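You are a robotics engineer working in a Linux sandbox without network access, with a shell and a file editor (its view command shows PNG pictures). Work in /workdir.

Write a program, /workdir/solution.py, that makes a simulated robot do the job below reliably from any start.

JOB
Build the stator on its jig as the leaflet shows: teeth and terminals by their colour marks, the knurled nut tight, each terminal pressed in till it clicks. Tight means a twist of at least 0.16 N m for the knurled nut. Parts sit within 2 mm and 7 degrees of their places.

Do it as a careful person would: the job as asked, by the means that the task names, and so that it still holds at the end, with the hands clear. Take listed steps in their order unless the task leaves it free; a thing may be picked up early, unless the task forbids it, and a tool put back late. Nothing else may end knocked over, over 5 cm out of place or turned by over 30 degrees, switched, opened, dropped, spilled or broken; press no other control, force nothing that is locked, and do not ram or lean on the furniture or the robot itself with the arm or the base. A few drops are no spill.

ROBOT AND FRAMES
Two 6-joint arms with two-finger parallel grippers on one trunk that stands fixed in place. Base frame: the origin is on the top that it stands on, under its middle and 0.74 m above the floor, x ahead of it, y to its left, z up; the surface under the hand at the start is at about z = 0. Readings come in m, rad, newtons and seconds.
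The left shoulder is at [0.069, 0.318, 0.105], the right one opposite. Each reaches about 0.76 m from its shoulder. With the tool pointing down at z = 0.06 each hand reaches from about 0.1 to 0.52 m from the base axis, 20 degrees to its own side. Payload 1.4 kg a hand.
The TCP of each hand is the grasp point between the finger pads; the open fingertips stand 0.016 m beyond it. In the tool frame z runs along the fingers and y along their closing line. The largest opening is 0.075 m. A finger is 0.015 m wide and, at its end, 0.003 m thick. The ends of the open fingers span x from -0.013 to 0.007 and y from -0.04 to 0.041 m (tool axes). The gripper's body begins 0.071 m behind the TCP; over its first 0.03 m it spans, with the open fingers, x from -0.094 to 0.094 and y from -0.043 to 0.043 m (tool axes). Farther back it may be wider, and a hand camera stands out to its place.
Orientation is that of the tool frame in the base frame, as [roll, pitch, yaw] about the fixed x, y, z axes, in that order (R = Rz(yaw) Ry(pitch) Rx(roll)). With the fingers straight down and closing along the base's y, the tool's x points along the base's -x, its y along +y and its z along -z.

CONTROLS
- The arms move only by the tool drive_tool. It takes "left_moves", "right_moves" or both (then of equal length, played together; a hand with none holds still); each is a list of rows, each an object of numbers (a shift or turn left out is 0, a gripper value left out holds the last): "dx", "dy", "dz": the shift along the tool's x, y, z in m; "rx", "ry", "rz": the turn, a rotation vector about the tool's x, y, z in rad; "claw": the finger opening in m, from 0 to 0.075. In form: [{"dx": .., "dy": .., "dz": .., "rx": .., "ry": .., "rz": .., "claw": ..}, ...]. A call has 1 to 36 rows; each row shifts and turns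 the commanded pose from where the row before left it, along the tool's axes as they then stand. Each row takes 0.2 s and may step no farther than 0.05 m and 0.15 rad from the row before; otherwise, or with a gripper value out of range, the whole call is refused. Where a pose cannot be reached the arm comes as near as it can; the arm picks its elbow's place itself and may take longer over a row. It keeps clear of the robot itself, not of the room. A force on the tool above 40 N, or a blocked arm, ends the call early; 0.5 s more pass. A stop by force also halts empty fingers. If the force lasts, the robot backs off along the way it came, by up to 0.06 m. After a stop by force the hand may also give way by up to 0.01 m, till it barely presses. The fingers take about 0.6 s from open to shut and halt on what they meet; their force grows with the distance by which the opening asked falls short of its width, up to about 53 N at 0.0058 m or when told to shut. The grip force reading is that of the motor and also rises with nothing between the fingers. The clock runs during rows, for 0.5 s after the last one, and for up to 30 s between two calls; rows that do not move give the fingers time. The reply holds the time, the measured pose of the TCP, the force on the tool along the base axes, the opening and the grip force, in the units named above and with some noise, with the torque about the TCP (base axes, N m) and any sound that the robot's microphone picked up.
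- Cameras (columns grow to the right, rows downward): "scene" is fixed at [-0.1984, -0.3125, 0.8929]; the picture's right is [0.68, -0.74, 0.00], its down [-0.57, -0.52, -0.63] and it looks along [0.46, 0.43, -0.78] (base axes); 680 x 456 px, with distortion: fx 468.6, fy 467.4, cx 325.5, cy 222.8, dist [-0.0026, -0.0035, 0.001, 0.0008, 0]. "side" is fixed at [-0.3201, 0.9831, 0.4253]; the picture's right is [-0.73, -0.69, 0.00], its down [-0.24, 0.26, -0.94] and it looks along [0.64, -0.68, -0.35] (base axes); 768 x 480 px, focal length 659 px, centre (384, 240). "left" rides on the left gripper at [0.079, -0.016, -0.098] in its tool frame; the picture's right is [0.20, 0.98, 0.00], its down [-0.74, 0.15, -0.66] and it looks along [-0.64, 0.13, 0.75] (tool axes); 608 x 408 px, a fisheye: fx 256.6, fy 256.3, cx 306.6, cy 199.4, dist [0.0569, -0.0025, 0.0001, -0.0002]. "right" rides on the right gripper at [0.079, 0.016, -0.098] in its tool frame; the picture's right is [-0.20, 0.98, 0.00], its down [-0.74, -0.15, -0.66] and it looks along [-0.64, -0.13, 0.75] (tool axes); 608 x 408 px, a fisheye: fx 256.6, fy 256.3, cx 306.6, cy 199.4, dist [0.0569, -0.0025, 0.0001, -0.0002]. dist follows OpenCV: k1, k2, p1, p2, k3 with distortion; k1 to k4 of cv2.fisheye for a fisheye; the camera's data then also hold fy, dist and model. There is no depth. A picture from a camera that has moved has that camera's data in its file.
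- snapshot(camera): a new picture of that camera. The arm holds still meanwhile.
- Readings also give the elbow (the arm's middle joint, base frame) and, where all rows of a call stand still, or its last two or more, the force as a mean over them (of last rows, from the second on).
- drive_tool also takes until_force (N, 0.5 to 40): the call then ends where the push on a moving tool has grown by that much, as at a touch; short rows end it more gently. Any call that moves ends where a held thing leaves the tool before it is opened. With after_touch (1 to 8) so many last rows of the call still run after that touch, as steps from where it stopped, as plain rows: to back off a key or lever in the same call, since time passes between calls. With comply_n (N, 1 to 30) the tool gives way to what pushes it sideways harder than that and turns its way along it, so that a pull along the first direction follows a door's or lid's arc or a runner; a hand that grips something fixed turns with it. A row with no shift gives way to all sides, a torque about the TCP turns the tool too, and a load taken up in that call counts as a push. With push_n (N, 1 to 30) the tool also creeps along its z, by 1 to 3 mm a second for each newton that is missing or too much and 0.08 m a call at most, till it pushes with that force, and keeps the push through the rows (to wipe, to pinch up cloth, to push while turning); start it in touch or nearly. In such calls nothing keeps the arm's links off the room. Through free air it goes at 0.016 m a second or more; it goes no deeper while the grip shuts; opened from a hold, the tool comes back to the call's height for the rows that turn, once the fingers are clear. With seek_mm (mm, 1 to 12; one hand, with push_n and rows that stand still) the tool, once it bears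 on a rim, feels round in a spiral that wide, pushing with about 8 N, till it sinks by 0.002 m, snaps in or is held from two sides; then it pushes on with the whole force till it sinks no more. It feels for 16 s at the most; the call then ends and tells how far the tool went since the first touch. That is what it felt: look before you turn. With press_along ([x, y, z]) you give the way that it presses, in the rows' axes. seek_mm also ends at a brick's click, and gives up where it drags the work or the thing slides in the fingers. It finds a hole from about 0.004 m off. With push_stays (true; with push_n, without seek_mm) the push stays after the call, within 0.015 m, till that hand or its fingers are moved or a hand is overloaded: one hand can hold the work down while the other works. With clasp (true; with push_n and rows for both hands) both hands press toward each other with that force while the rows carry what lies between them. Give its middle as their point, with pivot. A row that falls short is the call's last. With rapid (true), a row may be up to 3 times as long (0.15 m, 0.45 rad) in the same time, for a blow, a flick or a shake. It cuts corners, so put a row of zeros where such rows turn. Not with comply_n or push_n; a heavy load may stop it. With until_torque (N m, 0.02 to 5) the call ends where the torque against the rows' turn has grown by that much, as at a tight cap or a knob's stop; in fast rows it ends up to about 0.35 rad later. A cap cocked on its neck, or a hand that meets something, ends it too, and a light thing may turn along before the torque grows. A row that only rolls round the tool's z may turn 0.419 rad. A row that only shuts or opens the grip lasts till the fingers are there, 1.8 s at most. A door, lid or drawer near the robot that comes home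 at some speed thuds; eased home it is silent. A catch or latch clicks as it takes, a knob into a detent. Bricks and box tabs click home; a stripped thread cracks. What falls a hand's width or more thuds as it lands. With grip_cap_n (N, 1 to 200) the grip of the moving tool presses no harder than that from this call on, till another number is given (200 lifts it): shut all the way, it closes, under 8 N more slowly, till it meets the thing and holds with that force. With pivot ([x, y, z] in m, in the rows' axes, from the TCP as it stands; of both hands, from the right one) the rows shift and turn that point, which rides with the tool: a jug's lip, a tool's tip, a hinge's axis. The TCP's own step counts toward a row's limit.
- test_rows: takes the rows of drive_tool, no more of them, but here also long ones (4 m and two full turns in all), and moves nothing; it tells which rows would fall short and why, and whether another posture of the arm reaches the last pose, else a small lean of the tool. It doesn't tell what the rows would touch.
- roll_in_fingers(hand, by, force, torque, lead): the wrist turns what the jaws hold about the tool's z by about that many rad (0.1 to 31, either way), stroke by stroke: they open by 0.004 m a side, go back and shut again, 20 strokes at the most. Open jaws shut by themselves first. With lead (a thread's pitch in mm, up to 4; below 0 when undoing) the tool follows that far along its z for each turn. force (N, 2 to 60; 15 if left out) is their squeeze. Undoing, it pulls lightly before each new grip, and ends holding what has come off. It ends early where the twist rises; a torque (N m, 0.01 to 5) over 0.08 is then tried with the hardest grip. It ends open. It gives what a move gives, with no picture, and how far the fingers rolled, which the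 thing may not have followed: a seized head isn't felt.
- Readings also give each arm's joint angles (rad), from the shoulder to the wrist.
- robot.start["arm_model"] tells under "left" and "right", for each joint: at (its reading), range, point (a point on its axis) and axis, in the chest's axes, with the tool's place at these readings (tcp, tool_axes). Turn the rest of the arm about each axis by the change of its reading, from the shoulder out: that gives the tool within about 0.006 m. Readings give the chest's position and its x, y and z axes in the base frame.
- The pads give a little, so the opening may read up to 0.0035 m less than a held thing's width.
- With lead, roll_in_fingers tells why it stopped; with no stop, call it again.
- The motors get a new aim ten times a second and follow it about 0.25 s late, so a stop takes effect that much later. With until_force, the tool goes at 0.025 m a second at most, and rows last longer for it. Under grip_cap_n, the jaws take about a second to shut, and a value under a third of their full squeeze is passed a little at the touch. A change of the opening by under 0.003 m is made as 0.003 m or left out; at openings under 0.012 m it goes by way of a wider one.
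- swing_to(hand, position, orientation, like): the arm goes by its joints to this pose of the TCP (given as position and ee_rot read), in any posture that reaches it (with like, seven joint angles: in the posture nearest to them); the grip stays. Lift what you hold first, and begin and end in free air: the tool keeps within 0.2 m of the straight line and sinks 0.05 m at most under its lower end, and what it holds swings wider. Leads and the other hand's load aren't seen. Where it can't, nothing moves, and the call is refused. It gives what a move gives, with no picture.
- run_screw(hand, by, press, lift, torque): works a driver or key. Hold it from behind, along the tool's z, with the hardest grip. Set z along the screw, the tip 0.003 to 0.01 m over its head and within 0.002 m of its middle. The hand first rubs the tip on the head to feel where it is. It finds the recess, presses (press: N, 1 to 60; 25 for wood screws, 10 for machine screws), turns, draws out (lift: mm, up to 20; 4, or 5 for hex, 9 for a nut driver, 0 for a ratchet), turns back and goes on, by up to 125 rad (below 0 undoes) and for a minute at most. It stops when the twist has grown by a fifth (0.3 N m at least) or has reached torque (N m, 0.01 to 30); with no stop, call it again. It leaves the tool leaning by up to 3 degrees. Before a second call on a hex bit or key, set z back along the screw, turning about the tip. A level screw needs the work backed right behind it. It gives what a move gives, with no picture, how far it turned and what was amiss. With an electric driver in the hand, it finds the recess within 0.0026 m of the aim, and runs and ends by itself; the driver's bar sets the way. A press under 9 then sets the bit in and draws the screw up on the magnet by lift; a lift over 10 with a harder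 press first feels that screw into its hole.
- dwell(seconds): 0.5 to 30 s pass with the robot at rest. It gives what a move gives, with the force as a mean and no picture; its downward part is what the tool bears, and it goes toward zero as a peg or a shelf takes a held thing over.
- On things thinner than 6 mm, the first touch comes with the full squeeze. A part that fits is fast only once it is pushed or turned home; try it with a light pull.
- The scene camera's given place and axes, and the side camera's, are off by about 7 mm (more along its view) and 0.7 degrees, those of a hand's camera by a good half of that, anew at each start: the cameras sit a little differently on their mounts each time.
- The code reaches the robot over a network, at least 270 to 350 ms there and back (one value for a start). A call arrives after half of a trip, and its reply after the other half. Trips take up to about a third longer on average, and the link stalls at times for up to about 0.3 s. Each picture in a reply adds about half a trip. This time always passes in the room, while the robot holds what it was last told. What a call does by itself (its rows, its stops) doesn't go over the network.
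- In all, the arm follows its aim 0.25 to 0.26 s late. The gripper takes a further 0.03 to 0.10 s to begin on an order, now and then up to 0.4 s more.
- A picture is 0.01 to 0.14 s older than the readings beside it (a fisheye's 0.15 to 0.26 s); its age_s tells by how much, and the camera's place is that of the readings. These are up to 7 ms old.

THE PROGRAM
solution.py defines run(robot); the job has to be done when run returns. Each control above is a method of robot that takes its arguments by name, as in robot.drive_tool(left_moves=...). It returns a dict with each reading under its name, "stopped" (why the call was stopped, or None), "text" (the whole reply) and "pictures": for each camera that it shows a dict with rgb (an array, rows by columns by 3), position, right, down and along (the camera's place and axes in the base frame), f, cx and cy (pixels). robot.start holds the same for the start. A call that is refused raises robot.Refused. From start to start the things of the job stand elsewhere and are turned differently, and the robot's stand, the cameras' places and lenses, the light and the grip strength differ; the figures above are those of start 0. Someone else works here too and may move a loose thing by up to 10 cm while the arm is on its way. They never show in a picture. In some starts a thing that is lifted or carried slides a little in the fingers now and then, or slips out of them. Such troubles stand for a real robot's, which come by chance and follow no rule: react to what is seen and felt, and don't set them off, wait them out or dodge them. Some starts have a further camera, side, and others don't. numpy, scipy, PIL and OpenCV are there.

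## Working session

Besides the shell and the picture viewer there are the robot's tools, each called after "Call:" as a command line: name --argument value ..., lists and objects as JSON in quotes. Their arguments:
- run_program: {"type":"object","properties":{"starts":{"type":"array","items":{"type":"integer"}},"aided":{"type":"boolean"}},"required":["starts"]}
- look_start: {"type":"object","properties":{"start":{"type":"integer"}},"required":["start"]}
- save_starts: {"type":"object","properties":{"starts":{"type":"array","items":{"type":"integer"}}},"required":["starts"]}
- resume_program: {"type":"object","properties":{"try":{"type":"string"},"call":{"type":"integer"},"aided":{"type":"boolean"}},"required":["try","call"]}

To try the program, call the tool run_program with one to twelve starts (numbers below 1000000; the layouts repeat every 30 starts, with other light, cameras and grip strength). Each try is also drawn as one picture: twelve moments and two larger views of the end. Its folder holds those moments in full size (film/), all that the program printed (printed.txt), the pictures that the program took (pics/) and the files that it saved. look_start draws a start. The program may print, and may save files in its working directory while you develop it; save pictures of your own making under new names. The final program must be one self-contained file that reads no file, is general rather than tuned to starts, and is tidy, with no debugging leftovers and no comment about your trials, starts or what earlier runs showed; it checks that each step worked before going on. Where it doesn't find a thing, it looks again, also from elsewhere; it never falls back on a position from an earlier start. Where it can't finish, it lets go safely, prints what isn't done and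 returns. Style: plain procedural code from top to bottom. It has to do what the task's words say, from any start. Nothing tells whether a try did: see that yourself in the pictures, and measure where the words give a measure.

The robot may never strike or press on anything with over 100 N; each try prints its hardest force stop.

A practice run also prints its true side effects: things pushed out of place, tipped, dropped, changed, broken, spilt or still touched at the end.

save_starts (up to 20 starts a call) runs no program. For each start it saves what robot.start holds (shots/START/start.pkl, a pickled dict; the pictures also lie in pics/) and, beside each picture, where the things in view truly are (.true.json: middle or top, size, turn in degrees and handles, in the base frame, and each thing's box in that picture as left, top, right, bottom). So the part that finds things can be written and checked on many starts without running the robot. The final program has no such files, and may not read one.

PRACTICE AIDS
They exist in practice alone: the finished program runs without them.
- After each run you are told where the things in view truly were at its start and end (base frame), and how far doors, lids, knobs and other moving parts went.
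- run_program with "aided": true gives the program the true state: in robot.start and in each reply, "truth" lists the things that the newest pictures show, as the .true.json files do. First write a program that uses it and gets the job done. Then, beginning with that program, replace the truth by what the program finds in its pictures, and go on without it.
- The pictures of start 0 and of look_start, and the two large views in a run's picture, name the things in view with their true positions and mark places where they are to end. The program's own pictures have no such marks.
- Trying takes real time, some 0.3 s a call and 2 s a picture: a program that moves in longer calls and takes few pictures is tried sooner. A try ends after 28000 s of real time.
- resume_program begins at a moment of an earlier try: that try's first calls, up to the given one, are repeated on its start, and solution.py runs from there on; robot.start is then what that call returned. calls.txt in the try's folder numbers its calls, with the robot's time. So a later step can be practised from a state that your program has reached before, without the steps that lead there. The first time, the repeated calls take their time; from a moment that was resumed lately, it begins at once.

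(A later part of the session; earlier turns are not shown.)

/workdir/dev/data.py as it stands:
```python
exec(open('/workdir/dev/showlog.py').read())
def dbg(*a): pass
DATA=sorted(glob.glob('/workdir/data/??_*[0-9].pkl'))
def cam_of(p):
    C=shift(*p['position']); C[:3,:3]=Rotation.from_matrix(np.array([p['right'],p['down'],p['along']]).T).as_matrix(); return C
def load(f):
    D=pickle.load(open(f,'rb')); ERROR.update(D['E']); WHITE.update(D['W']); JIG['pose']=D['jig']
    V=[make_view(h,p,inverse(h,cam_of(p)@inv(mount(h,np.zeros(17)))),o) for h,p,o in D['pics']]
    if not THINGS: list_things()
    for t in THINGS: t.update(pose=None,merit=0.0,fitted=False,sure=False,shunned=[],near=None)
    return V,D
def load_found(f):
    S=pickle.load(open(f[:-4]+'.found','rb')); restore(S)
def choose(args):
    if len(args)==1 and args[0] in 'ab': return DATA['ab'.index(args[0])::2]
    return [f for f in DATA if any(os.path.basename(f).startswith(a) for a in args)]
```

```bash
cd /workdir && ls && wc -l src/*.py && cat build.sh final.sh && cat t56.py
```

```text
__pycache__
build.sh
data
dev
final.sh
mont.py
mt.py
pics
runs
shots
show.sh
sl.py
solution.py
src
src_b042
src_ctx10
src_ctx11
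src_ctx6
src_ctx7
src_ctx8
src_ctx9
start0
t1.py
t10.py
t11.py
t12.py
t13.py
t14.py
t15.py
t16.py
t17.py
t18.py
t19.py
t2.py
t20.py
t21.py
t22.py
t23.py
t24.py
t25.py
t26.py
t27.py
t28.py
t29.py
t3.py
t30.py
t31.py
t32.py
t33.py
t34.py
t35.py
t36.py
t37.py
t4.py
t40.py
t41.py
t42.py
t43.py
t44.py
t45.py
t46.py
t47.py
t48.py
t49.py
t5.py
t50.py
t51.py
t52.py
t53.py
t54.py
t55.py
t56.py
t57.py
t58.py
t59.py
t6.py
t60.py
t61.py
t62.py
t63.py
t64.py
t65.py
t66.py
t67.py
t68.py
t69.py
t7.py
t70.py
t71.py
t72.py
t73.py
t74.py
t75.py
t76.py
t77.py
t78.py
t79.py
t8.py
t80.py
t81.py
t82.py
t83.py
t84.py
t85.py
t86.py
t9.py
v
zt.py
   124 src/a_geometry.py
   123 src/b_models.py
   188 src/c_vision.py
   141 src/d_calibration.py
   323 src/e_finding.py
   352 src/f_motion.py
    80 src/g_survey.py
   249 src/h_planning.py
   225 src/i_handling.py
   182 src/j_building.py
   156 src/k_nut.py
   136 src/l_job.py
  2279 total
#!/bin/bash
cd /workdir; cat src/[a-y]_*.py "$@" > solution.py; python3 -m py_compile solution.py && wc -l solution.py
#!/bin/bash
cd /workdir; cat src/[a-y]_*.py | grep -vE '^\s*(dbg\(|checkpoint\(|SPY\.|TRACE|if .*: dbg\()|# dev$' > solution.py; python3 -m py_compile solution.py && wc -l solution.py; grep -nE 'dbg|SPY|TRACE|checkpoint|truth' solution.py; python3 -m pyflakes solution.py 2>/dev/null
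# planner test
exec(open('dev/data.py').read())
def sim(name):
    out=''
    for k in range(7):
        things=loose(name); goals,lead,_=goals_for(things[0])
        t,p=plan(things,goals,lead)
        if p is None or p['cost']>6:
            N=list_nudges(t); out+='<%s %s n%d'%(middle(t).round(3)[:2].tolist(),p and round(p['cost'],1),len(N))
            if N:
                FUMBLES.append(dict(kind=None,place=middle(t)))
                push=(N[0][1][-1]-N[0][1][1])[:3,3]; t['pose']=shift(*0.9*push)@t['pose']; out+=' %s %s>'%(N[0][0][0],(push*1e3).round()[:2].tolist()); continue
        if p is None:
            t=things[0]; pickle.dump(state(),open('data/fail_%s_%s.state'%(TAG,name.replace(' ','_')),'wb'))
            out+='FAIL'+str([(middle(t).round(3).tolist(),'up' if is_upright(t['pose']) else 'lying') for t in things]); p=dict(thing=t,target=goals[0],final=True)
        else:
            out+=('' if p['thing']['name']==name else '['+p['thing']['name']+']')+p['hand'][0]+('' if is_upright(p['thing']['pose']) or 'term' in name else '_')+(str(p['grip'][1]) if not p['final'] else '')+('!' if p['room']<0.0119 else '')+('(%.1f)'%p['cost'] if p['cost']>4.2 else '')
        p['thing']['pose']=p['target']
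        if p['final']: p['thing']['fitted']=True; return out
    for t in things: t['fitted']=True
    return out+'LOOP'
def jiggle():
    j=float(os.environ.get('J',0)); rng=np.random.default_rng(int(os.environ.get('SEED',0)))
    X=shift(*rng.normal(0,j*0.006,2))@rz(rng.normal(0,j*0.015))
    X=shift(*JIG['pose'][:2,3])@X@shift(*-JIG['pose'][:2,3])
    JIG['pose']=X@JIG['pose']; LEAFLET['pose']=X@LEAFLET['pose']
    for t in THINGS:
        if t['pose'] is not None: t['pose']=shift(*rng.normal(0,j*0.001,3)*[1,1,0.5])@X@t['pose']

for f in choose(sys.argv[1:]) if sys.argv[1] not in 'ab' else [f for i,f in enumerate({os.path.basename(f)[:2]:f for f in DATA}.values()) if i%2=='ab'.index(sys.argv[1])]:
    load_found(f); FUMBLES.clear(); jiggle(); TAG=os.path.basename(f)[:2]; t0=time.process_time(); o=[]
    for name in ORDER:
        while loose(name): o.append(('' if 'tooth' in name else name[0].upper()+':')+sim(name))
    print(TAG,round(time.process_time()-t0),' '.join(o),flush=True)
```

```bash
cd /workdir && cat src/f_motion.py
```

```text
# ---------------------------------------------------------------- keeping clear

THINGS = []       # the parts of the job
FIXTURES = []     # what else stands on the table
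ARM = {hand: dict(opening=0.075, holds=None, grip=None, sag=np.zeros(6), way=np.zeros(6), push=0.0) for hand in SIDE}
FINGER = shape(fingers(0.0, [TIP])[:1], 4 * MM), shape(fingers(0.0, [ROOT])[:1], 9 * MM)
FINGER_BALLS = np.concatenate([np.c_[points, np.full(len(points), radius)] for part, radius in zip(FINGER, (0, 2 * MM))
                               for points in (part['edges'][:, 0], part['skin'], part['corners'][0])])
PALM_BALLS = np.r_[grid([-0.08, -0.046, -0.012], [-0.028, 0, 0.028], [-0.075], [0.023]),
                   [[-0.044, 0, -0.12, 0.036], [0.035, 0, -0.125, 0.02], [0.082, 0.016, -0.112, 0.02], [0.082, -0.016, -0.112, 0.02]]]


def body(solids, pose):
    return dict(model=shape(solids, 10 * MM), pose=pose)


STAND_GUARDS = [body([(lathe([(20, -108), (40, -92), (50, -65), (50, 65), (40, 92), (20, 108)], sides=12), DARK)],
                     foot(hand) @ shift(z=0.047) @ rx(np.pi / 2)) for hand in SIDE]


def hand_balls(opening, rough=False):
    finger = FINGER_BALLS[::6] + [0, 0, 0, 3 * MM] if rough else FINGER_BALLS
    finger = finger + [0, opening / 2, 0, 0]
    return np.r_[finger, finger * [1, -1, 1, 1], PALM_BALLS]


def true_links(hand, q):
    return [foot_error(hand, ERROR[hand]) @ frame for frame in links(hand, q + ERROR[hand][:6])]


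def link_balls(frames):
    """Balls along the upper arm (the first five), the forearm and the wrist."""
    shoulder, elbow, pitch, wrist, _ = frames
    points = [apply(shoulder, grid([0], [0], np.linspace(0, 0.264, 5))), apply(elbow, grid(np.linspace(0.06, 0.2, 3), [0], [0.05])),
              apply(pitch, grid([0], [0], [0, -0.04])), apply(wrist, np.zeros((1, 3)))]
    return np.concatenate(points, -2), np.r_[[0.04] * 8, 0.048, 0.048, 0.045]


def gap_to(bodies, points, radii=0.0, enough=0.03):
    """For each set of balls (sets x balls x 3), its least distance from the bodies."""
    radii = np.broadcast_to(radii, points.shape[:2])
    gap = np.full(points.shape[:2], enough)
    low, high = (points - radii[..., None]).min((0, 1)) - enough, (points + radii[..., None]).max((0, 1)) + enough
    for other in bodies:
        corners = apply(other['pose'], np.concatenate(other['model']['corners']))
        if (corners.min(0) > high).any() or (corners.max(0) < low).any():
            continue
        near = np.maximum(corners.min(0) - points, points - corners.max(0)).max(-1) < np.minimum(gap + radii, radii + enough)
        planes = other['model']['planes']
        depth = apply(inv(other['pose']), points[near]) @ planes[..., :3].reshape(-1, 3).T + planes[..., 3].ravel()
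        gap[near] = np.minimum(gap[near], depth.reshape(-1, *planes.shape[:2]).max(2).min(1) - radii[near])
    return gap.min(1)


def surroundings(*without):
    held = [arm['holds'] for arm in ARM.values()]
    return FIXTURES + [t for t in THINGS if t['pose'] is not None and not any(t is other for other in (*held, *without))]


def clearance(hand, q, opening, bodies, load=None, rough=False, floor=0.0):
    """For each posture, how near the arm, the hand and its load come to the bodies, the table and the arm itself."""
    frames, balls = true_links(hand, q), hand_balls(opening, rough)
    arm, arm_radii = link_balls(frames)
    if load is not None:
        balls = np.r_[np.c_[load, np.zeros(len(load))], balls]
    points, radii = np.concatenate([apply(frames[-1], balls[:, :3]), arm[:, 5:]], 1), np.r_[balls[:, 3], arm_radii[5:]]
    palm = slice(-len(PALM_BALLS) - 6, -6)
    own = norm(points[:, palm, None] - arm[:, None, :5], axis=-1) - radii[palm, None] - arm_radii[:5]
    return np.min([gap_to(bodies, points, radii), (points[..., 2] - radii).min(1) - floor, own.min((1, 2))], axis=0)


def other_hand(hand):
    return 'left' if hand == 'right' else 'right'


def gap_between_arms(hand, q, other_q):
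    sets = []
    for name, joints in ((hand, q), (other_hand(hand), other_q[None])):
        frames = true_links(name, joints)
        arm, radii = link_balls(frames)
        tool = apply(frames[-1], np.array([[-0.044, 0, -0.07], [-0.044, 0, -0.15], [0.08, 0, -0.1], [0, 0, 0.0]]))
        sets.append((np.concatenate([arm, tool], 1), np.r_[radii, 0.085, 0.08, 0.035, 0.05]))
    (mine, my_radii), (theirs, their_radii) = sets
    return (norm(mine[:, :, None] - theirs[0], axis=-1) - my_radii[:, None] - their_radii).min((1, 2))


def gap_to_guard(hand, q):
    """How far the hand is from where the robot, going by its readings, won't let it go: close to an arm's stand or to its own upper arm."""
    frames, balls = links(hand, q), hand_balls(0.03, rough=True)
    points = apply(frames[-1], balls[:, :3])
    x, y, z = np.moveaxis(apply(inv(frames[0]), points), -1, 0)
    along = np.clip(z, 0, 0.264)
    from_arm = norm([x, y, z - along], axis=0) - (0.044 - 0.1 * along) - balls[:, 3]
    return np.minimum(gap_to(STAND_GUARDS, points, balls[:, 3]) + 0.005, from_arm.min(1))


def load_points(hand):
    thing = ARM[hand]['holds']
    return None if thing is None else apply(ARM[hand]['grip'], thing['model']['outer'])


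# ---------------------------------------------------------------- moving

ROW_KEYS = ('dx', 'dy', 'dz', 'rx', 'ry', 'rz')
OVER_TEETH, OVER_ALL = 0.072, 0.13
CRUISE = dict(height=OVER_ALL)    # the hands travel above things that may have been moved or not seen yet
FRICTION = np.array([2.4, 4.8, 3.4, 2.5, 2.3, 2.2]) / 1000    # the angle by which each moving joint trails its aim
STIFFNESS = np.array([80, 80, 80, 10, 10, 10])    # of the joints, in N m per rad
SOUNDS = []
REFUSED = {hand: [] for hand in SIDE}    # postures that the robot, keeping clear of itself, has not allowed


class Mishap(Exception):
    """A step went otherwise than planned and has to be planned anew."""


def read_joints(reply, hand):
    T = shift(*reply[hand + '_position'])
    T[:3, :3] = Rotation.from_euler('xyz', reply[hand + '_ee_rot']).as_matrix()
    return inverse(hand, T)


def note(reply, hand, guided=False):
    """Take in a reply. After a stop, or a move that the robot guided itself, its command is only roughly known."""
    arm = ARM[hand]
    arm.update(joints=read_joints(reply, hand), width=reply[hand + '_grip_width'], reply=reply)
    SOUNDS.append(reply.get('heard') or '')
    if guided or reply.get('stopped') or 'out of reach' in reply.get('text', ''):
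        arm.update(aim=arm['joints'], sent=arm['joints'], push=0.0, adrift=True)
    arm['barred'] = 'would meet' in reply.get('text', '')
    if arm['barred']:
        REFUSED[hand].append(arm['joints'])
    if arm['holds'] and arm['opening'] == 0 and arm['width'] < 3 * MM:
        thing, arm['holds'] = arm['holds'], None
        thing.update(pose=None, near=here(hand)[:3, 3], sure=False)
        raise Mishap(f"the {thing['name']} has slipped out of the fingers")
    return reply


def here(hand):
    return tool_pose(hand, ARM[hand]['joints'])


def rows_between(poses):
    return [dict(zip(ROW_KEYS, map(float, step))) for step in untwist(inv(poses[:-1]) @ poses[1:])]


def send(robot, hand, rows, **options):
    for first in range(0, len(rows), 36):
        try:
            reply = note(robot.drive_tool(**{hand + '_moves': rows[first:first + 36]}, **options), hand)
        except robot.Refused as refusal:
            note(ARM[hand]['reply'], hand, guided=True)
            raise Mishap(f'a move was refused: {refusal}')
        if reply['stopped']:
            break
    return reply


def drive(robot, hand, postures, opening=None, touching=False, push=0.0, **options):
    """Drive through these postures, one a row, making up for the joints' sag and friction. In free air the sag is measured anew.
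    opening: taken up half way. push: how hard the held thing is pressed down; it is built up or let off before the move."""
    arm, aims = ARM[hand], [ARM[hand]['sent']]
    ramp = np.linspace(arm['push'], push, 1 + int(np.ceil(abs(push - arm['push']) / 4)))[1:]
    postures = np.clip(np.r_[np.tile(arm['aim'], (len(ramp), 1)), postures], LOW + 0.01, HIGH - 0.01)
    steps = np.diff(np.r_[[arm['joints']], postures], axis=0)
    steps[0] *= np.abs(steps[0]) > 0.0012
    for posture, step, force in zip(postures, steps, np.r_[ramp, np.full(len(postures), push)]):
        arm['way'] = np.clip(arm['way'] + step / 0.0008, -1, 1)
        lead = FRICTION * arm['way'] - arm['sag'] + (force * pressing(hand, posture) if force else 0)
        aims.append(np.clip(posture + lead, LOW + 0.002, HIGH - 0.002))
    poses = forward(hand, np.array(aims))
    steps_of_tool = untwist(inv(poses[:-1]) @ poses[1:])
    pieces = np.ceil(np.maximum(norm(steps_of_tool[:, :3], axis=1) / 0.049, norm(steps_of_tool[:, 3:], axis=1) / 0.149) + 1e-9).astype(int)
    poses = forward(hand, np.concatenate([aims[:1]] + [np.linspace(a, b, n + (n > 1) + 1)[1:] for a, b, n in zip(aims, aims[1:], pieces)]))
    rows = rows_between(poses) + [dict(dx=0.0)]
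    if opening is not None:
        rows[len(rows) // 2]['claw'] = arm['opening'] = float(opening)
    arm.update(aim=postures[-1], sent=aims[-1], push=push)
    reply = send(robot, hand, rows, **options)
    SPY.servo.append((hand, touching, arm['holds'] and arm['holds']['kind'], arm['aim'], arm['sent'], arm['joints'], arm['way'], arm['sag'], steps[-3:], np.abs(steps).sum(0)))
    if not touching and not len(ramp):
        arm['sag'] = np.clip(arm['sag'] + (arm['joints'] - arm['aim']) * (1.0 if np.abs(steps).sum() > 0.3 else 0.6), -0.035, 0.035)
    return reply


def pressing(hand, q):
    """How far each joint's command has to lead to press the held thing straight down with one newton."""
    heights = (tool_pose(hand, q + 1e-5 * np.eye(7, 6)) @ ARM[hand]['grip'])[:, 2, 3]
    return (heights[6] - heights[:6]) / 1e-5 / STIFFNESS


def anchor(robot, hand):
    """Give the robot's command a known pose again."""
    arm = ARM[hand]
    aim = np.clip(arm['joints'] - arm['sag'], LOW + 0.01, HIGH - 0.01)
    T = forward(hand, aim)
    try:
        note(robot.swing_to(hand=hand, position=T[:3, 3].tolist(), orientation=Rotation.from_matrix(T[:3, :3]).as_euler('xyz').tolist(),
                            like=[float(q) for q in arm['reply'][hand + '_joint angles']]), hand)
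        arm.update(aim=arm['joints'], sent=aim, adrift=False)
    except robot.Refused:
        pass


def timed(hand, path, speed):
    """Postures along a fine path, a row's time apart, setting off and arriving gently."""
    poses = forward(hand, path)
    steps = untwist(inv(poses[:-1]) @ poses[1:])
    rows = np.maximum(norm(steps[:, :3], axis=1) / (0.2 * speed), norm(steps[:, 3:], axis=1) / min(0.14, 1.2 * speed))
    rows = np.r_[0, np.cumsum(rows + 1e-9)]
    count = int(np.ceil(rows[-1] + 1.2))
    pace = np.minimum(np.minimum(np.arange(count) + 1, count - np.arange(count) - 0.3) / 2, 1)
    while pace.sum() < rows[-1]:
        pace = np.insert(pace, len(pace) // 2, 1)
    return np.stack([np.interp(np.cumsum(pace) / pace.sum() * rows[-1], rows, q) for q in path.T], 1)


def through(corners, step=0.05):
    """A fine path through these postures, straight in the joints."""
    legs = [np.linspace(a, b, 2 + int(np.abs((b - a) * [1, 1, 1, 0.7, 0.7, 0.4]).max() / step))[1:] for a, b in zip(corners, corners[1:])]
    return np.concatenate([corners[:1]] + legs)


def perches(hand, q):
    """A posture and ever higher ones above it, drawn in and leaning out as far as need be."""
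    T, found = forward(hand, q), [q]
    outward = rz(-SIDE[hand] * q[0])
    radius = (inv(foot(hand) @ outward) @ T)[0, 3]
    for rise, pull in ((0.025, 0.0), (0.05, 0.1), (0.08, 0.3), (0.11, 0.6), (0.15, 1.0)):
        place = shift(*T[:3, 3]) @ outward @ shift((0.27 - radius) * pull, 0, rise)
        options = inverse(hand, place @ ry(-np.arange(0, 1.2, 0.06)) @ inv(shift(*T[:3, 3]) @ outward) @ T)
        found += list(options[slack(options) > 0.03][:1])
    return found


def gap_to_robot(hand, q):
    return np.minimum(gap_to_guard(hand, q), gap_between_arms(hand, q, ARM[other_hand(hand)]['aim']))


def route(hand, goal, opening):
    """The shortest way to a posture that keeps clear of everything, else the widest one."""
    start, bodies, load = ARM[hand]['aim'], surroundings(), load_points(hand)
    ups, downs = perches(hand, start), perches(hand, goal)
    underside = hand_balls(opening, True)[:, :3] if load is None else np.r_[hand_balls(opening, True)[:, :3], load]
    best = (-np.inf, None)
    for i, j in sorted(grid(range(len(ups)), range(len(downs))).tolist(), key=lambda pair: sum(pair) + 0.3 * max(pair)):
        path = through(np.array([start, ups[i], downs[j], goal]))
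        tools = tool_pose(hand, path)
        from_ends, heights = tools[:, None, :3, 3] - tools[[0, -1], :3, 3], apply(tools, underside)[..., 2].min(1)
        margin = 0.2 * (heights + 5 * MM - np.minimum(CRUISE['height'], (heights[[0, -1]] + 0.6 * norm(from_ends[..., :2], axis=2)).min(1))).min()
        if margin > best[0]:
            gaps = np.minimum(clearance(hand, path, opening, bodies, load, True, -0.005), gap_to_robot(hand, path) + 0.003)
            margin = min(margin, (gaps - np.minimum(0.02, (gaps[[0, -1]] + 0.15 * norm(from_ends, axis=2)).min(1) - 2 * MM)).min())
            best = max(best, (margin, path), key=lambda way: way[0])
        if best[0] >= 0:
            break
    return best[1], best[0]


def back_off(robot, hand):
    """Leave the edge of what the robot allows, by a short move that leads away from its body and keeps clear of the things."""
    q = joints_for(hand, shift(*0.025 * unit(grid([-1, 0, 1], [-1, 0, 1], [0, 1])).T) @ here(hand))
    q = q[slack(q) > 0.01]
    room = clearance(hand, q, ARM[hand]['opening'], surroundings(), load_points(hand), floor=-0.005)
    merit = gap_to_robot(hand, q) + 3 * np.minimum(room, 0.006) + 0.004 * np.random.random(len(q))
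    glide(robot, hand, *tool_pose(hand, q[np.argsort(-merit)[:1]]), speed=0.05)


def travel(robot, hand, goal, opening=None, speed=0.22):
    """Go to a posture through free air. False if the arm doesn't get there."""
    for _ in range(3 if np.isfinite(goal).all() else 0):
        if ARM[hand]['barred']:
            back_off(robot, hand)
        if ARM[hand]['adrift']:
            anchor(robot, hand)
        path, margin = route(hand, goal, max(ARM[hand]['opening'], opening or 0))
        reply = drive(robot, hand, timed(hand, path, speed), opening)
        dbg('   travel', hand, round(margin * 1e3, 1), mm(inv(forward(hand, goal)) @ forward(hand, ARM[hand]['joints'])), (ARM[hand]['sag'] * 1e3).round())
        if reply['stopped']:
            CRUISE['height'] = OVER_ALL
        elif norm((forward(hand, ARM[hand]['joints']) - forward(hand, goal))[:3, 3]) < 0.012:
            return True
    return False


def allowed(robot, hand, tools, leeway=0.0):
    """Whether the robot lets the hand travel to these poses, and stray from the last by this much. A refusal is kept in mind."""
    park(robot, other_hand(hand))
    postures = joints_for(hand, np.r_[tools, shift(*leeway * unit(grid([-1], [-1, 1], [-0.5])).T) @ tools[-1]])
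    path = route(hand, postures[0], ARM[hand]['opening'])[0]
    path = np.r_[[ARM[hand]['sent']], path[np.linspace(0, len(path) - 1, 12).astype(int)[1:]], postures[np.isfinite(postures).all(1)][1:]]
    if 'would meet' not in robot.test_rows(**{hand + '_moves': rows_between(forward(hand, path))})['text']:
        return True
    REFUSED[hand].append(postures[len(tools) - 1])
    return False


def go_to(robot, hand, pose, opening=None):
    """Travel to a pose of the tool, with the other arm out of the way."""
    park(robot, other_hand(hand))
    if not travel(robot, hand, joints_for(hand, pose), opening):
        raise Mishap(f"the {hand} hand doesn't get to its place")


def glide(robot, hand, *poses, speed=0.08, **options):
    """Move the tool in short straight lines through these true poses."""
    corners = np.array([ARM[hand]['aim']] + [joints_for(hand, T) for T in poses])
    corners = corners[np.isfinite(corners).all(1)]
    path = [corners[:1]]
    for a, b in zip(forward(hand, corners), forward(hand, corners[1:])):
        path.append(inverse(hand, a @ twist(np.outer(untwist(inv(a) @ b), np.linspace(0.1, 1, 10)))))
    path = np.concatenate(path)
    path = np.clip(path[np.isfinite(path).all(1)], LOW + 0.002, HIGH - 0.002)
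    return drive(robot, hand, timed(hand, path, speed) if len(path) > 1 else path, **options)


def home_in(robot, hand, pose, within=0.7 * MM, tries=3, speed=0.05, point=(0.0, 0.0, 0.01)):
    """Move to a pose and correct till a point in the tool frame has come to rest near enough to its place."""
    for _ in range(tries):
        glide(robot, hand, pose, speed=speed)
        miss = apply(here(hand), np.array(point)) - apply(pose, np.array(point))
        dbg('   home', (miss * 1e3).round(1))
        if norm(miss * [1, 1, 0.6]) < within:
            return
    if ARM[hand]['barred'] and norm(miss) > 3 * MM:
        raise Mishap(f"the robot doesn't let the {hand} hand get to its place")


def set_opening(robot, hand, opening):
    ARM[hand]['opening'] = opening
    return send(robot, hand, [dict(claw=float(opening)), dict(dx=0.0)])


def look(robot, hand):
    return make_view(hand, robot.snapshot(camera=hand)['pictures'][hand], ARM[hand]['joints'], ARM[hand]['width'])


def posture(hand, heading, radius, height, lean, roll=0.0):
    """The tool at a heading (outward is positive) and distance from the arm's foot, leaning out."""
    return inverse(hand, foot(hand) @ rz(heading * SIDE[hand]) @ shift(radius, 0, height) @ ry(-lean) @ rz(roll * SIDE[hand]) @ DOWN)


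def parked(hand):
    return posture(hand, 1.2, 0.32, 0.2, 0.4)


def park(robot, hand):
    if np.abs(parked(hand) - ARM[hand]['aim']).max() > 0.05:
        travel(robot, hand, parked(hand))
```

```bash
cd /workdir && cat src/h_planning.py
```

```text
# ---------------------------------------------------------------- grips, and which hand takes a thing where

HOVER = 0.025
ELBOW_ROOM = 0.012    # how much wider than a thing the fingers open to take it
NARROW = 0.006    # the opening for pushing a thing
TOOTH_FACES = [(0, 0, 0.0127, 0.01, 0.0255), (np.pi, 0, 0.0087, 0.0195, 0.0255),    # turn, offset, top, depth and width of a hold on each side
               (np.pi / 2, 0.002, 0.0127, 0.017, 0.0214), (-np.pi / 2, 0.002, 0.0127, 0.017, 0.0214)]
PAD = np.array([(x, 0, 15.7 - up) for up in range(30) for x in np.arange(6.7, -4.2 - 0.92 * up, -0.9)]) * MM
BASES = np.array([np.zeros(3)] + [foot(hand)[:3, 3] for hand in SIDE])    # of the trunk and the arms
FUMBLES = []    # where a thing could not be taken, and with which grip


def pinch(places, degrees, depth, width, cost=0.0, best=15, final=True):
    """Grips that reach depth down from the top of each place and close along its y, tilted about that line."""
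    tilts = np.radians(degrees)
    turned = DOWN @ ry(-tilts)
    pads = apply(turned, PAD)
    lowest = pads[..., 2].min(1)
    aside = np.average(pads[..., 0], 1, pads[..., 2] < lowest[:, None] + depth)
    tools = compose(places, shift(-aside, 0, -depth - lowest) @ turned)
    costs = np.resize(cost + 0.4 * (tilts - np.radians(best)) ** 2, len(tools))
    return [dict(tool=tool, width=width, cost=c, final=final) for tool, c in zip(tools, costs)]


def list_grips(kind):
    """The ways to hold a kind of thing; only the final ones will do to build it in."""
    tilts, both, crosswise = np.arange(-20, 55, 10), rz(around(2)), rz(around(2) + np.pi / 2)
    if kind == 'tooth':
        head = shift(z=0.0605)
        grips = (pinch(head @ crosswise, np.arange(-5, 40, 10), 0.0095, 0.0129)
                 + pinch(head @ crosswise, [-50, -40, -30, -20, 45, 55, 65], 0.0095, 0.0129, final=False)
                 + pinch(head @ both, np.arange(-55, 70, 10), 0.009, 0.0143, 0.1, final=False))
        for up, x, top, depth, width in TOOTH_FACES:
            face = shift(x) @ rz(up) @ ry(np.pi / 2) @ shift(z=top)
            grips += pinch(shift(z=0.036) @ face @ both, np.arange(-50, 55, 10), depth, width, 0.15, final=False)
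            grips += pinch(shift(z=0.03025) @ face @ crosswise, [-20, 0, 20, 40], 0.018, 0.0605, 0.6, final=False)
        return grips
    if kind == 'terminal':
        belly = shift(-0.006, 0, 0.0205) @ ry(-np.pi / 2)
        return (pinch(belly @ rz(np.pi), [44, 47, 50], 0.0105, 0.0117, best=50) + pinch(belly @ both, np.arange(-35, 50, 10), 0.0105, 0.0117, final=False)
                + pinch(shift(z=-0.0032) @ belly @ crosswise, np.arange(-35, 50, 10), 0.0105, 0.0346, 0.6, final=False))
    if kind == 'sleeve':
        return (pinch(compose(both @ shift(0.074, 0, 0.03), both), tilts, 0.02, 0.014)
                + pinch(compose(rz(around(12)) @ shift(0, 0.0558, 0.03), both), tilts, 0.02, 0.0063, 0.1, final=False))
    top, depth, width = dict(mandrel=(0.0645, 0.011, 0.0228), board=(0.0153, 0.0105, 0.0362), nut=(0.0204, 0.013, 0.0292))[kind]
    boss = shift(z=top) @ rz(around(24 if kind == 'board' else 12))
    if kind == 'nut':
        either_end, belly = np.r_[boss, rx(np.pi) @ rz(around(12))], shift(-0.0146, 0, 0.0125) @ ry(-np.pi / 2)
        return (pinch(boss, [0], depth, width, best=0) + pinch(belly @ both, np.arange(-30, 40, 10), 0.021, width, final=False)
                + pinch(either_end, [-40, -35, -15, 5, 15, 25, 35, 50, 55], depth, width, final=False))
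    grips = pinch(boss, tilts, depth, width) + pinch(boss, tilts + 5, depth, width, final=False)
    if kind == 'mandrel':
        grips += pinch(shift(-0.0293, 0, 0.026) @ ry(-np.pi / 2) @ both, np.arange(-50, 55, 10), 0.04, 0.0586, 0.2, final=False)
    return grips


def usable_grips(thing):
    """The grips at which the hand touches the thing with its pads alone, as arrays."""
    model = thing['model']
    if 'grips' not in model:
        grips = [g for g in list_grips(thing['kind']) for balls in [np.r_[hand_balls(g['width'] + 3 * MM), hand_balls(g['width'] + ELBOW_ROOM + 3 * MM)]]
                 if gap_to([dict(model=model, pose=inv(g['tool']))], balls[None, :, :3], balls[:, 3])[0] > 0]
        model['grips'] = {key: np.array([g[key] for g in grips]) for key in grips[0]}
    return model['grips']


def ease(q):
    """How far a posture is from the joints' limits, from the stretched arm and from one so folded that the hand meets it."""
    folded = q[..., 2] + 0.51 * q[..., 3] + 0.25 * np.exp(-q[..., 5] ** 2)
    return np.minimum(slack(q), np.nan_to_num(np.minimum(q[..., 2] - 0.42, 3.22 - folded), nan=-1.0))


def free_spots(thing, count=45):
    """Poses, spread over the table, in which a thing could be set down for a while."""
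    cells = grid(np.arange(0.13, 0.47, 0.015), JIG['pose'][1, 3] + np.arange(-0.5, 0.5, 0.015), [0.005])
    shunned = [(base, 0.19) for base in BASES] + [(fumble['place'], 0.05) for fumble in FUMBLES]
    cells = cells[np.all([norm((cells - place)[:, :2], axis=1) > distance for place, distance in shunned], axis=0)]
    radius = norm(thing['model']['hull'][:, :2], axis=1).max() + (0.04 if thing['kind'] == 'tooth' else 0.015)
    room = gap_to(surroundings(thing), cells[:, None], enough=radius + 0.02) - radius
    fair = room > min(0, np.sort(room)[-3 * count])
    cells, room = cells[fair], room[fair]
    chosen = [room.argmax()]
    while len(chosen) < min(count, len(cells)):
        chosen.append((norm(cells[:, None] - cells[chosen], axis=2).min(1) + room).argmax())
    rests = [FALLEN_TERMINAL if thing['kind'] == 'terminal' else np.eye(4)]
    if thing['kind'] == 'tooth' and not is_upright(thing['pose']):
        rests.append(max((lying(*side) for side in TOOTH_SIDES), key=lambda rest: rest[2, :3] @ thing['pose'][2, :3]))
    if thing['kind'] in FALLEN and not is_upright(thing['pose']):
        rests.append(FALLEN[thing['kind']])
    return compose(shift(*cells[chosen, :2].T), compose(rz(around(12)), np.array(rests)))


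def reach_costs(hand, tools):
    """The cost of reaching tool poses (places x steps on the way there x grips), and the postures."""
    q = joints_for(hand, tools)
    room, distance = ease(q).min(1), norm(tools[:, -1, :, :2, 3] - foot(hand)[:2, 3], axis=-1)
    return np.where(room > 0.03, 0.4 * np.clip(1 - room / 0.2, 0, 1) ** 2 + 0.5 * np.abs(distance - 0.27), np.inf), q


def crowding(hand, q, openings, bodies, least=1.5 * MM):
    """The cost of coming near to the bodies with the hand in these postures (steps x grips x joints)."""
    gaps = np.zeros(len(openings))
    for opening in set(openings):
        these = openings == opening
        gaps[these] = clearance(hand, q[:, these].reshape(-1, 6), opening, bodies, floor=-0.006).reshape(len(q), -1).min(0)
    return np.where(gaps > least, 0.6 * np.clip(1 - (gaps - least) / 0.008, 0, 1) ** 2, np.inf)


def nearness_to_robot(hand, q):
    """The cost of postures that the robot may not allow: near its own body or the parked arm, or like one that it has refused."""
    gaps = np.minimum(gap_to_guard(hand, q), gap_between_arms(hand, q, parked(other_hand(hand))))
    unlikeness = norm(q[:, None] - np.reshape(REFUSED[hand], (-1, 6)), axis=2).min(1, initial=9.0)
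    return 130 * np.maximum(0.01 - gaps, 0) + 3 * np.exp(-(unlikeness / 0.3) ** 2)


def hiding(hand, q, bodies):
    """The cost of postures in which something stands between the hand's camera and its fingertips."""
    sight = np.linspace([0, 0, 0.011], mount(hand)[:3, 3], 12)[3:]
    return 200 * np.clip(0.007 - gap_to(bodies, apply(tool_pose(hand, q), sight)), 0, 0.007)


def movable(things):
    return [t for t in things if t.get('kind') not in (None, *FLAT) and not t['fitted']]


def immovable(things):
    return [t for t in things if not movable([t])]


def fumbles_with(thing):
    return [fumble for fumble in FUMBLES if fumble['kind'] == thing['kind'] and norm(fumble['place'] - middle(thing)) < 0.02]


def ways_to_take(thing):
    """The poses that a thing may be thought to have, each with the room between the open fingers and a cost."""
    turns = rz(around(24 if thing['kind'] == 'terminal' and is_upright(thing['pose']) else 1))
    return [dict(thing=thing, pose=pose, room=room, cost=cost) for pose in thing['pose'] @ turns for room, cost in ((ELBOW_ROOM, 0.0), (0.0055, 1.0))]


def cheapest_chain(costs, ends, starts):
    """Carries (hand, from, to, grip) from one of the first places to an end, and their cost; costs are by hand, place and grip."""
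    to_go = np.where(ends, 0.0, np.inf)
    for _ in range(4):
        onward = (costs + to_go[:, None])[:, starts:]
        total = 1 + costs + onward.min(1, keepdims=True)
        to_go = np.where(ends, 0.0, total.min((0, 2)))
    node, steps = to_go[:starts].argmin(), []
    while np.isfinite(to_go[node]) and not ends[node] and len(steps) < 5:
        h, g = np.unravel_index(total[:, node].argmin(), total[:, node].shape)
        steps.append((h, node, starts + onward[h, :, g].argmin(), g))
        node = steps[-1][2]
    return steps, to_go[:starts].min()


def first_carry(things, stops, goals, lead_in, building):
    """The first carry on the cheapest way to bring one of these like things to one of the goals, by way of the stops if need be.
    For building, the way may be blocked by loose things, which the carry then names."""
    grips, hover, starts = usable_grips(things[0]), shift(z=np.array([HOVER, HOVER / 2, 0])), [way for t in things for way in ways_to_take(t)]
    ways = np.r_[hover @ np.r_[[start['pose'] for start in starts], stops][:, None], [[goal @ lead_in, hover[0] @ goal, goal] for goal in goals]]
    ends, rooms = np.arange(len(ways)) >= len(ways) - len(goals), np.full(len(ways), ELBOW_ROOM)
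    rooms[:len(starts)], rooms[ends & building] = [start['room'] for start in starts], 0.0
    openings = grips['width'] + rooms[:, None]
    costs, postures = map(np.array, zip(*[reach_costs(hand, ways[:, :, None] @ grips['tool']) for hand in SIDE]))
    costs += grips['cost'] / 2
    costs[:, (ends & building)[:, None] & ~grips['final'] | (openings > 0.075)] = np.inf
    for node, start in enumerate(starts):
        costs[:, node] += start['cost']
        for h, g in [fumble['grip'] for fumble in fumbles_with(start['thing'])]:
            costs[h, node] += 0.2 + 1.2 * np.exp(-(norm(grips['tool'] - grips['tool'][g], axis=(1, 2)) / 0.35) ** 2)
    checked = set()
    while (chain := cheapest_chain(costs, ends, len(starts)))[0]:
        (h, first, second, g), thing = chain[0][0], starts[chain[0][0][1]]['thing']
        others, fresh = surroundings(thing), {(h, node) for h, a, b, _ in chain[0] for node in (a, b)} - checked
        if not fresh:
            hand = list(SIDE)[h]
            gaps = [clearance(hand, postures[h, first, :, g], openings[first, g], [t], floor=-1.0).min() for t in movable(others)]
            return dict(starts[first], hand=hand, grip=(h, g), tool=grips['tool'][g], width=grips['width'][g], opening=openings[first, g],
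                        onward=ways[second] @ grips['tool'][g], target=ways[second, -1], final=ends[second] and building, cost=chain[1],
                        blocker=movable(others)[np.argmin(gaps)] if min(gaps, default=1) <= 1.5 * MM else None)
        for h, node in fresh:
            hand, usable, final = list(SIDE)[h], np.isfinite(costs[h, node]), ends[node] and building
            q, opening = postures[h, node][:, usable], openings[node, usable]
            cost = crowding(hand, q, opening, others, -0.5 * MM if final else 1.5 * MM)
            if node < len(starts) and building:
                cost = np.minimum(cost, crowding(hand, q, opening, immovable(others)) + 2.2)
            costs[h, node, usable] += cost + np.maximum(nearness_to_robot(hand, q[0]), nearness_to_robot(hand, q[-1])) + (0 if final else hiding(hand, q[-1], others))
        checked |= fresh
    return None


def clearing(thing, beside):
    """The carry that takes a loose thing well away from another, if there is one."""
    spots = free_spots(thing)
    return first_carry([thing], spots[:0], spots[norm(spots[:, :3, 3] - middle(beside), axis=1) > 0.13], shift(z=HOVER), False)


def is_cornered(thing, step):
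    return step is None or step['cost'] > 6.0 or len(fumbles_with(thing)) > 2


def plan(things, goals, lead_in):
    """The thing to move next and its carry, if it has one: one of these like things, to a goal or to a free spot for a new grip,
    or a thing that is in their way."""
    step = first_carry(things, np.zeros((0, 4, 4)), goals, lead_in, True)
    if step is None or step['cost'] > 3.0:
        step = first_carry(things, free_spots(min(things, key=lambda t: middle(t)[2])), goals, lead_in, True)
    thing = step['thing'] if step else things[np.random.randint(len(things))]
    if step and step['blocker']:
        thing, step = step['blocker'], clearing(step['blocker'], thing)
    for other in movable(surroundings(thing)) if is_cornered(thing, step) else []:
        if norm(middle(other) - middle(thing)) < 0.085 and not is_cornered(other, carry := clearing(other, thing)):
            return other, carry
    return thing, step


def cramping(place, others):
    """The cost of leaving a thing at this place."""
    from_robot = norm((place - BASES)[:, :2], axis=1).min()
    return (40 * max(0.15 - from_robot, 0) + 15 * (0.07 - gap_to(others, place[None, None], enough=0.07)[0])
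            + 20 * abs(place[0] - np.clip(place[0], 0.1, 0.45)) + sum(norm(place - fumble['place']) < 0.03 for fumble in FUMBLES))


def list_nudges(thing):
    """Ways to push a thing out of a corner with the fingertips, the best first: the hand, and the tool's poses from above it to the end."""
    place, points, others = middle(thing), apply(thing['pose'], thing['model']['outer']), surroundings(thing)
    pokes = compose(compose(rz(around(12)), ry(np.radians([0, 15, 28, 40, 50]))), DOWN @ rz(around(8))) @ shift(z=-0.0157)
    pokes = shift(z=heights(thing).min() + MM - apply(pokes, hand_balls(NARROW)[:, :3])[..., 2].min(1)) @ pokes
    options = []
    for push in np.concatenate([rz(around(16))[:, :3, 0] * length for length in (0.05, 0.085)]):
        track = points + [0, 0, 0.003] + push * np.linspace(0, 1, 8)[:, None, None]
        gaps = gap_to(immovable(others), track)
        if gaps.min() < min(gaps[0], 0.0) - 0.002 or gaps[0] < -0.015:
            continue
        behind = (place - unit(push) * (((place - points) @ unit(push)).max() + 0.013)) * [1, 1, 0]
        tools = shift(*(behind + np.array([[0, 0, HOVER], 0 * push, push / 2, push])).T)[:, None] @ pokes
        for hand in SIDE:
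            (costs,), (q,) = reach_costs(hand, tools[None])
            in_view = in_plain_view(hand, NARROW, tools[0], place[None])[:, 0]
            usable = np.nonzero(np.isfinite(costs) & in_view)[0]
            if len(usable):
                q, opening = q[:, usable], np.full(len(usable), NARROW)
                costs = costs[usable] + crowding(hand, q, opening, others) + crowding(hand, q[:2], opening, [thing])
                costs += np.max([nearness_to_robot(hand, stage) for stage in q], 0) + 0.3 * np.random.random(len(usable))
                costs += cramping(place + push, others) + 2 * (gap_to(movable(others), track[1:]).min() < 0)
                options += [(costs[i], hand, tools[:, usable[i]]) for i in np.argsort(costs)[:3] if np.isfinite(costs[i])]
    dbg('nudges', [(round(o[0], 1), o[1][0]) for o in sorted(options, key=lambda option: option[0])[:8]], len(options))
    return [option[1:] for option in sorted(options, key=lambda option: option[0])]
```

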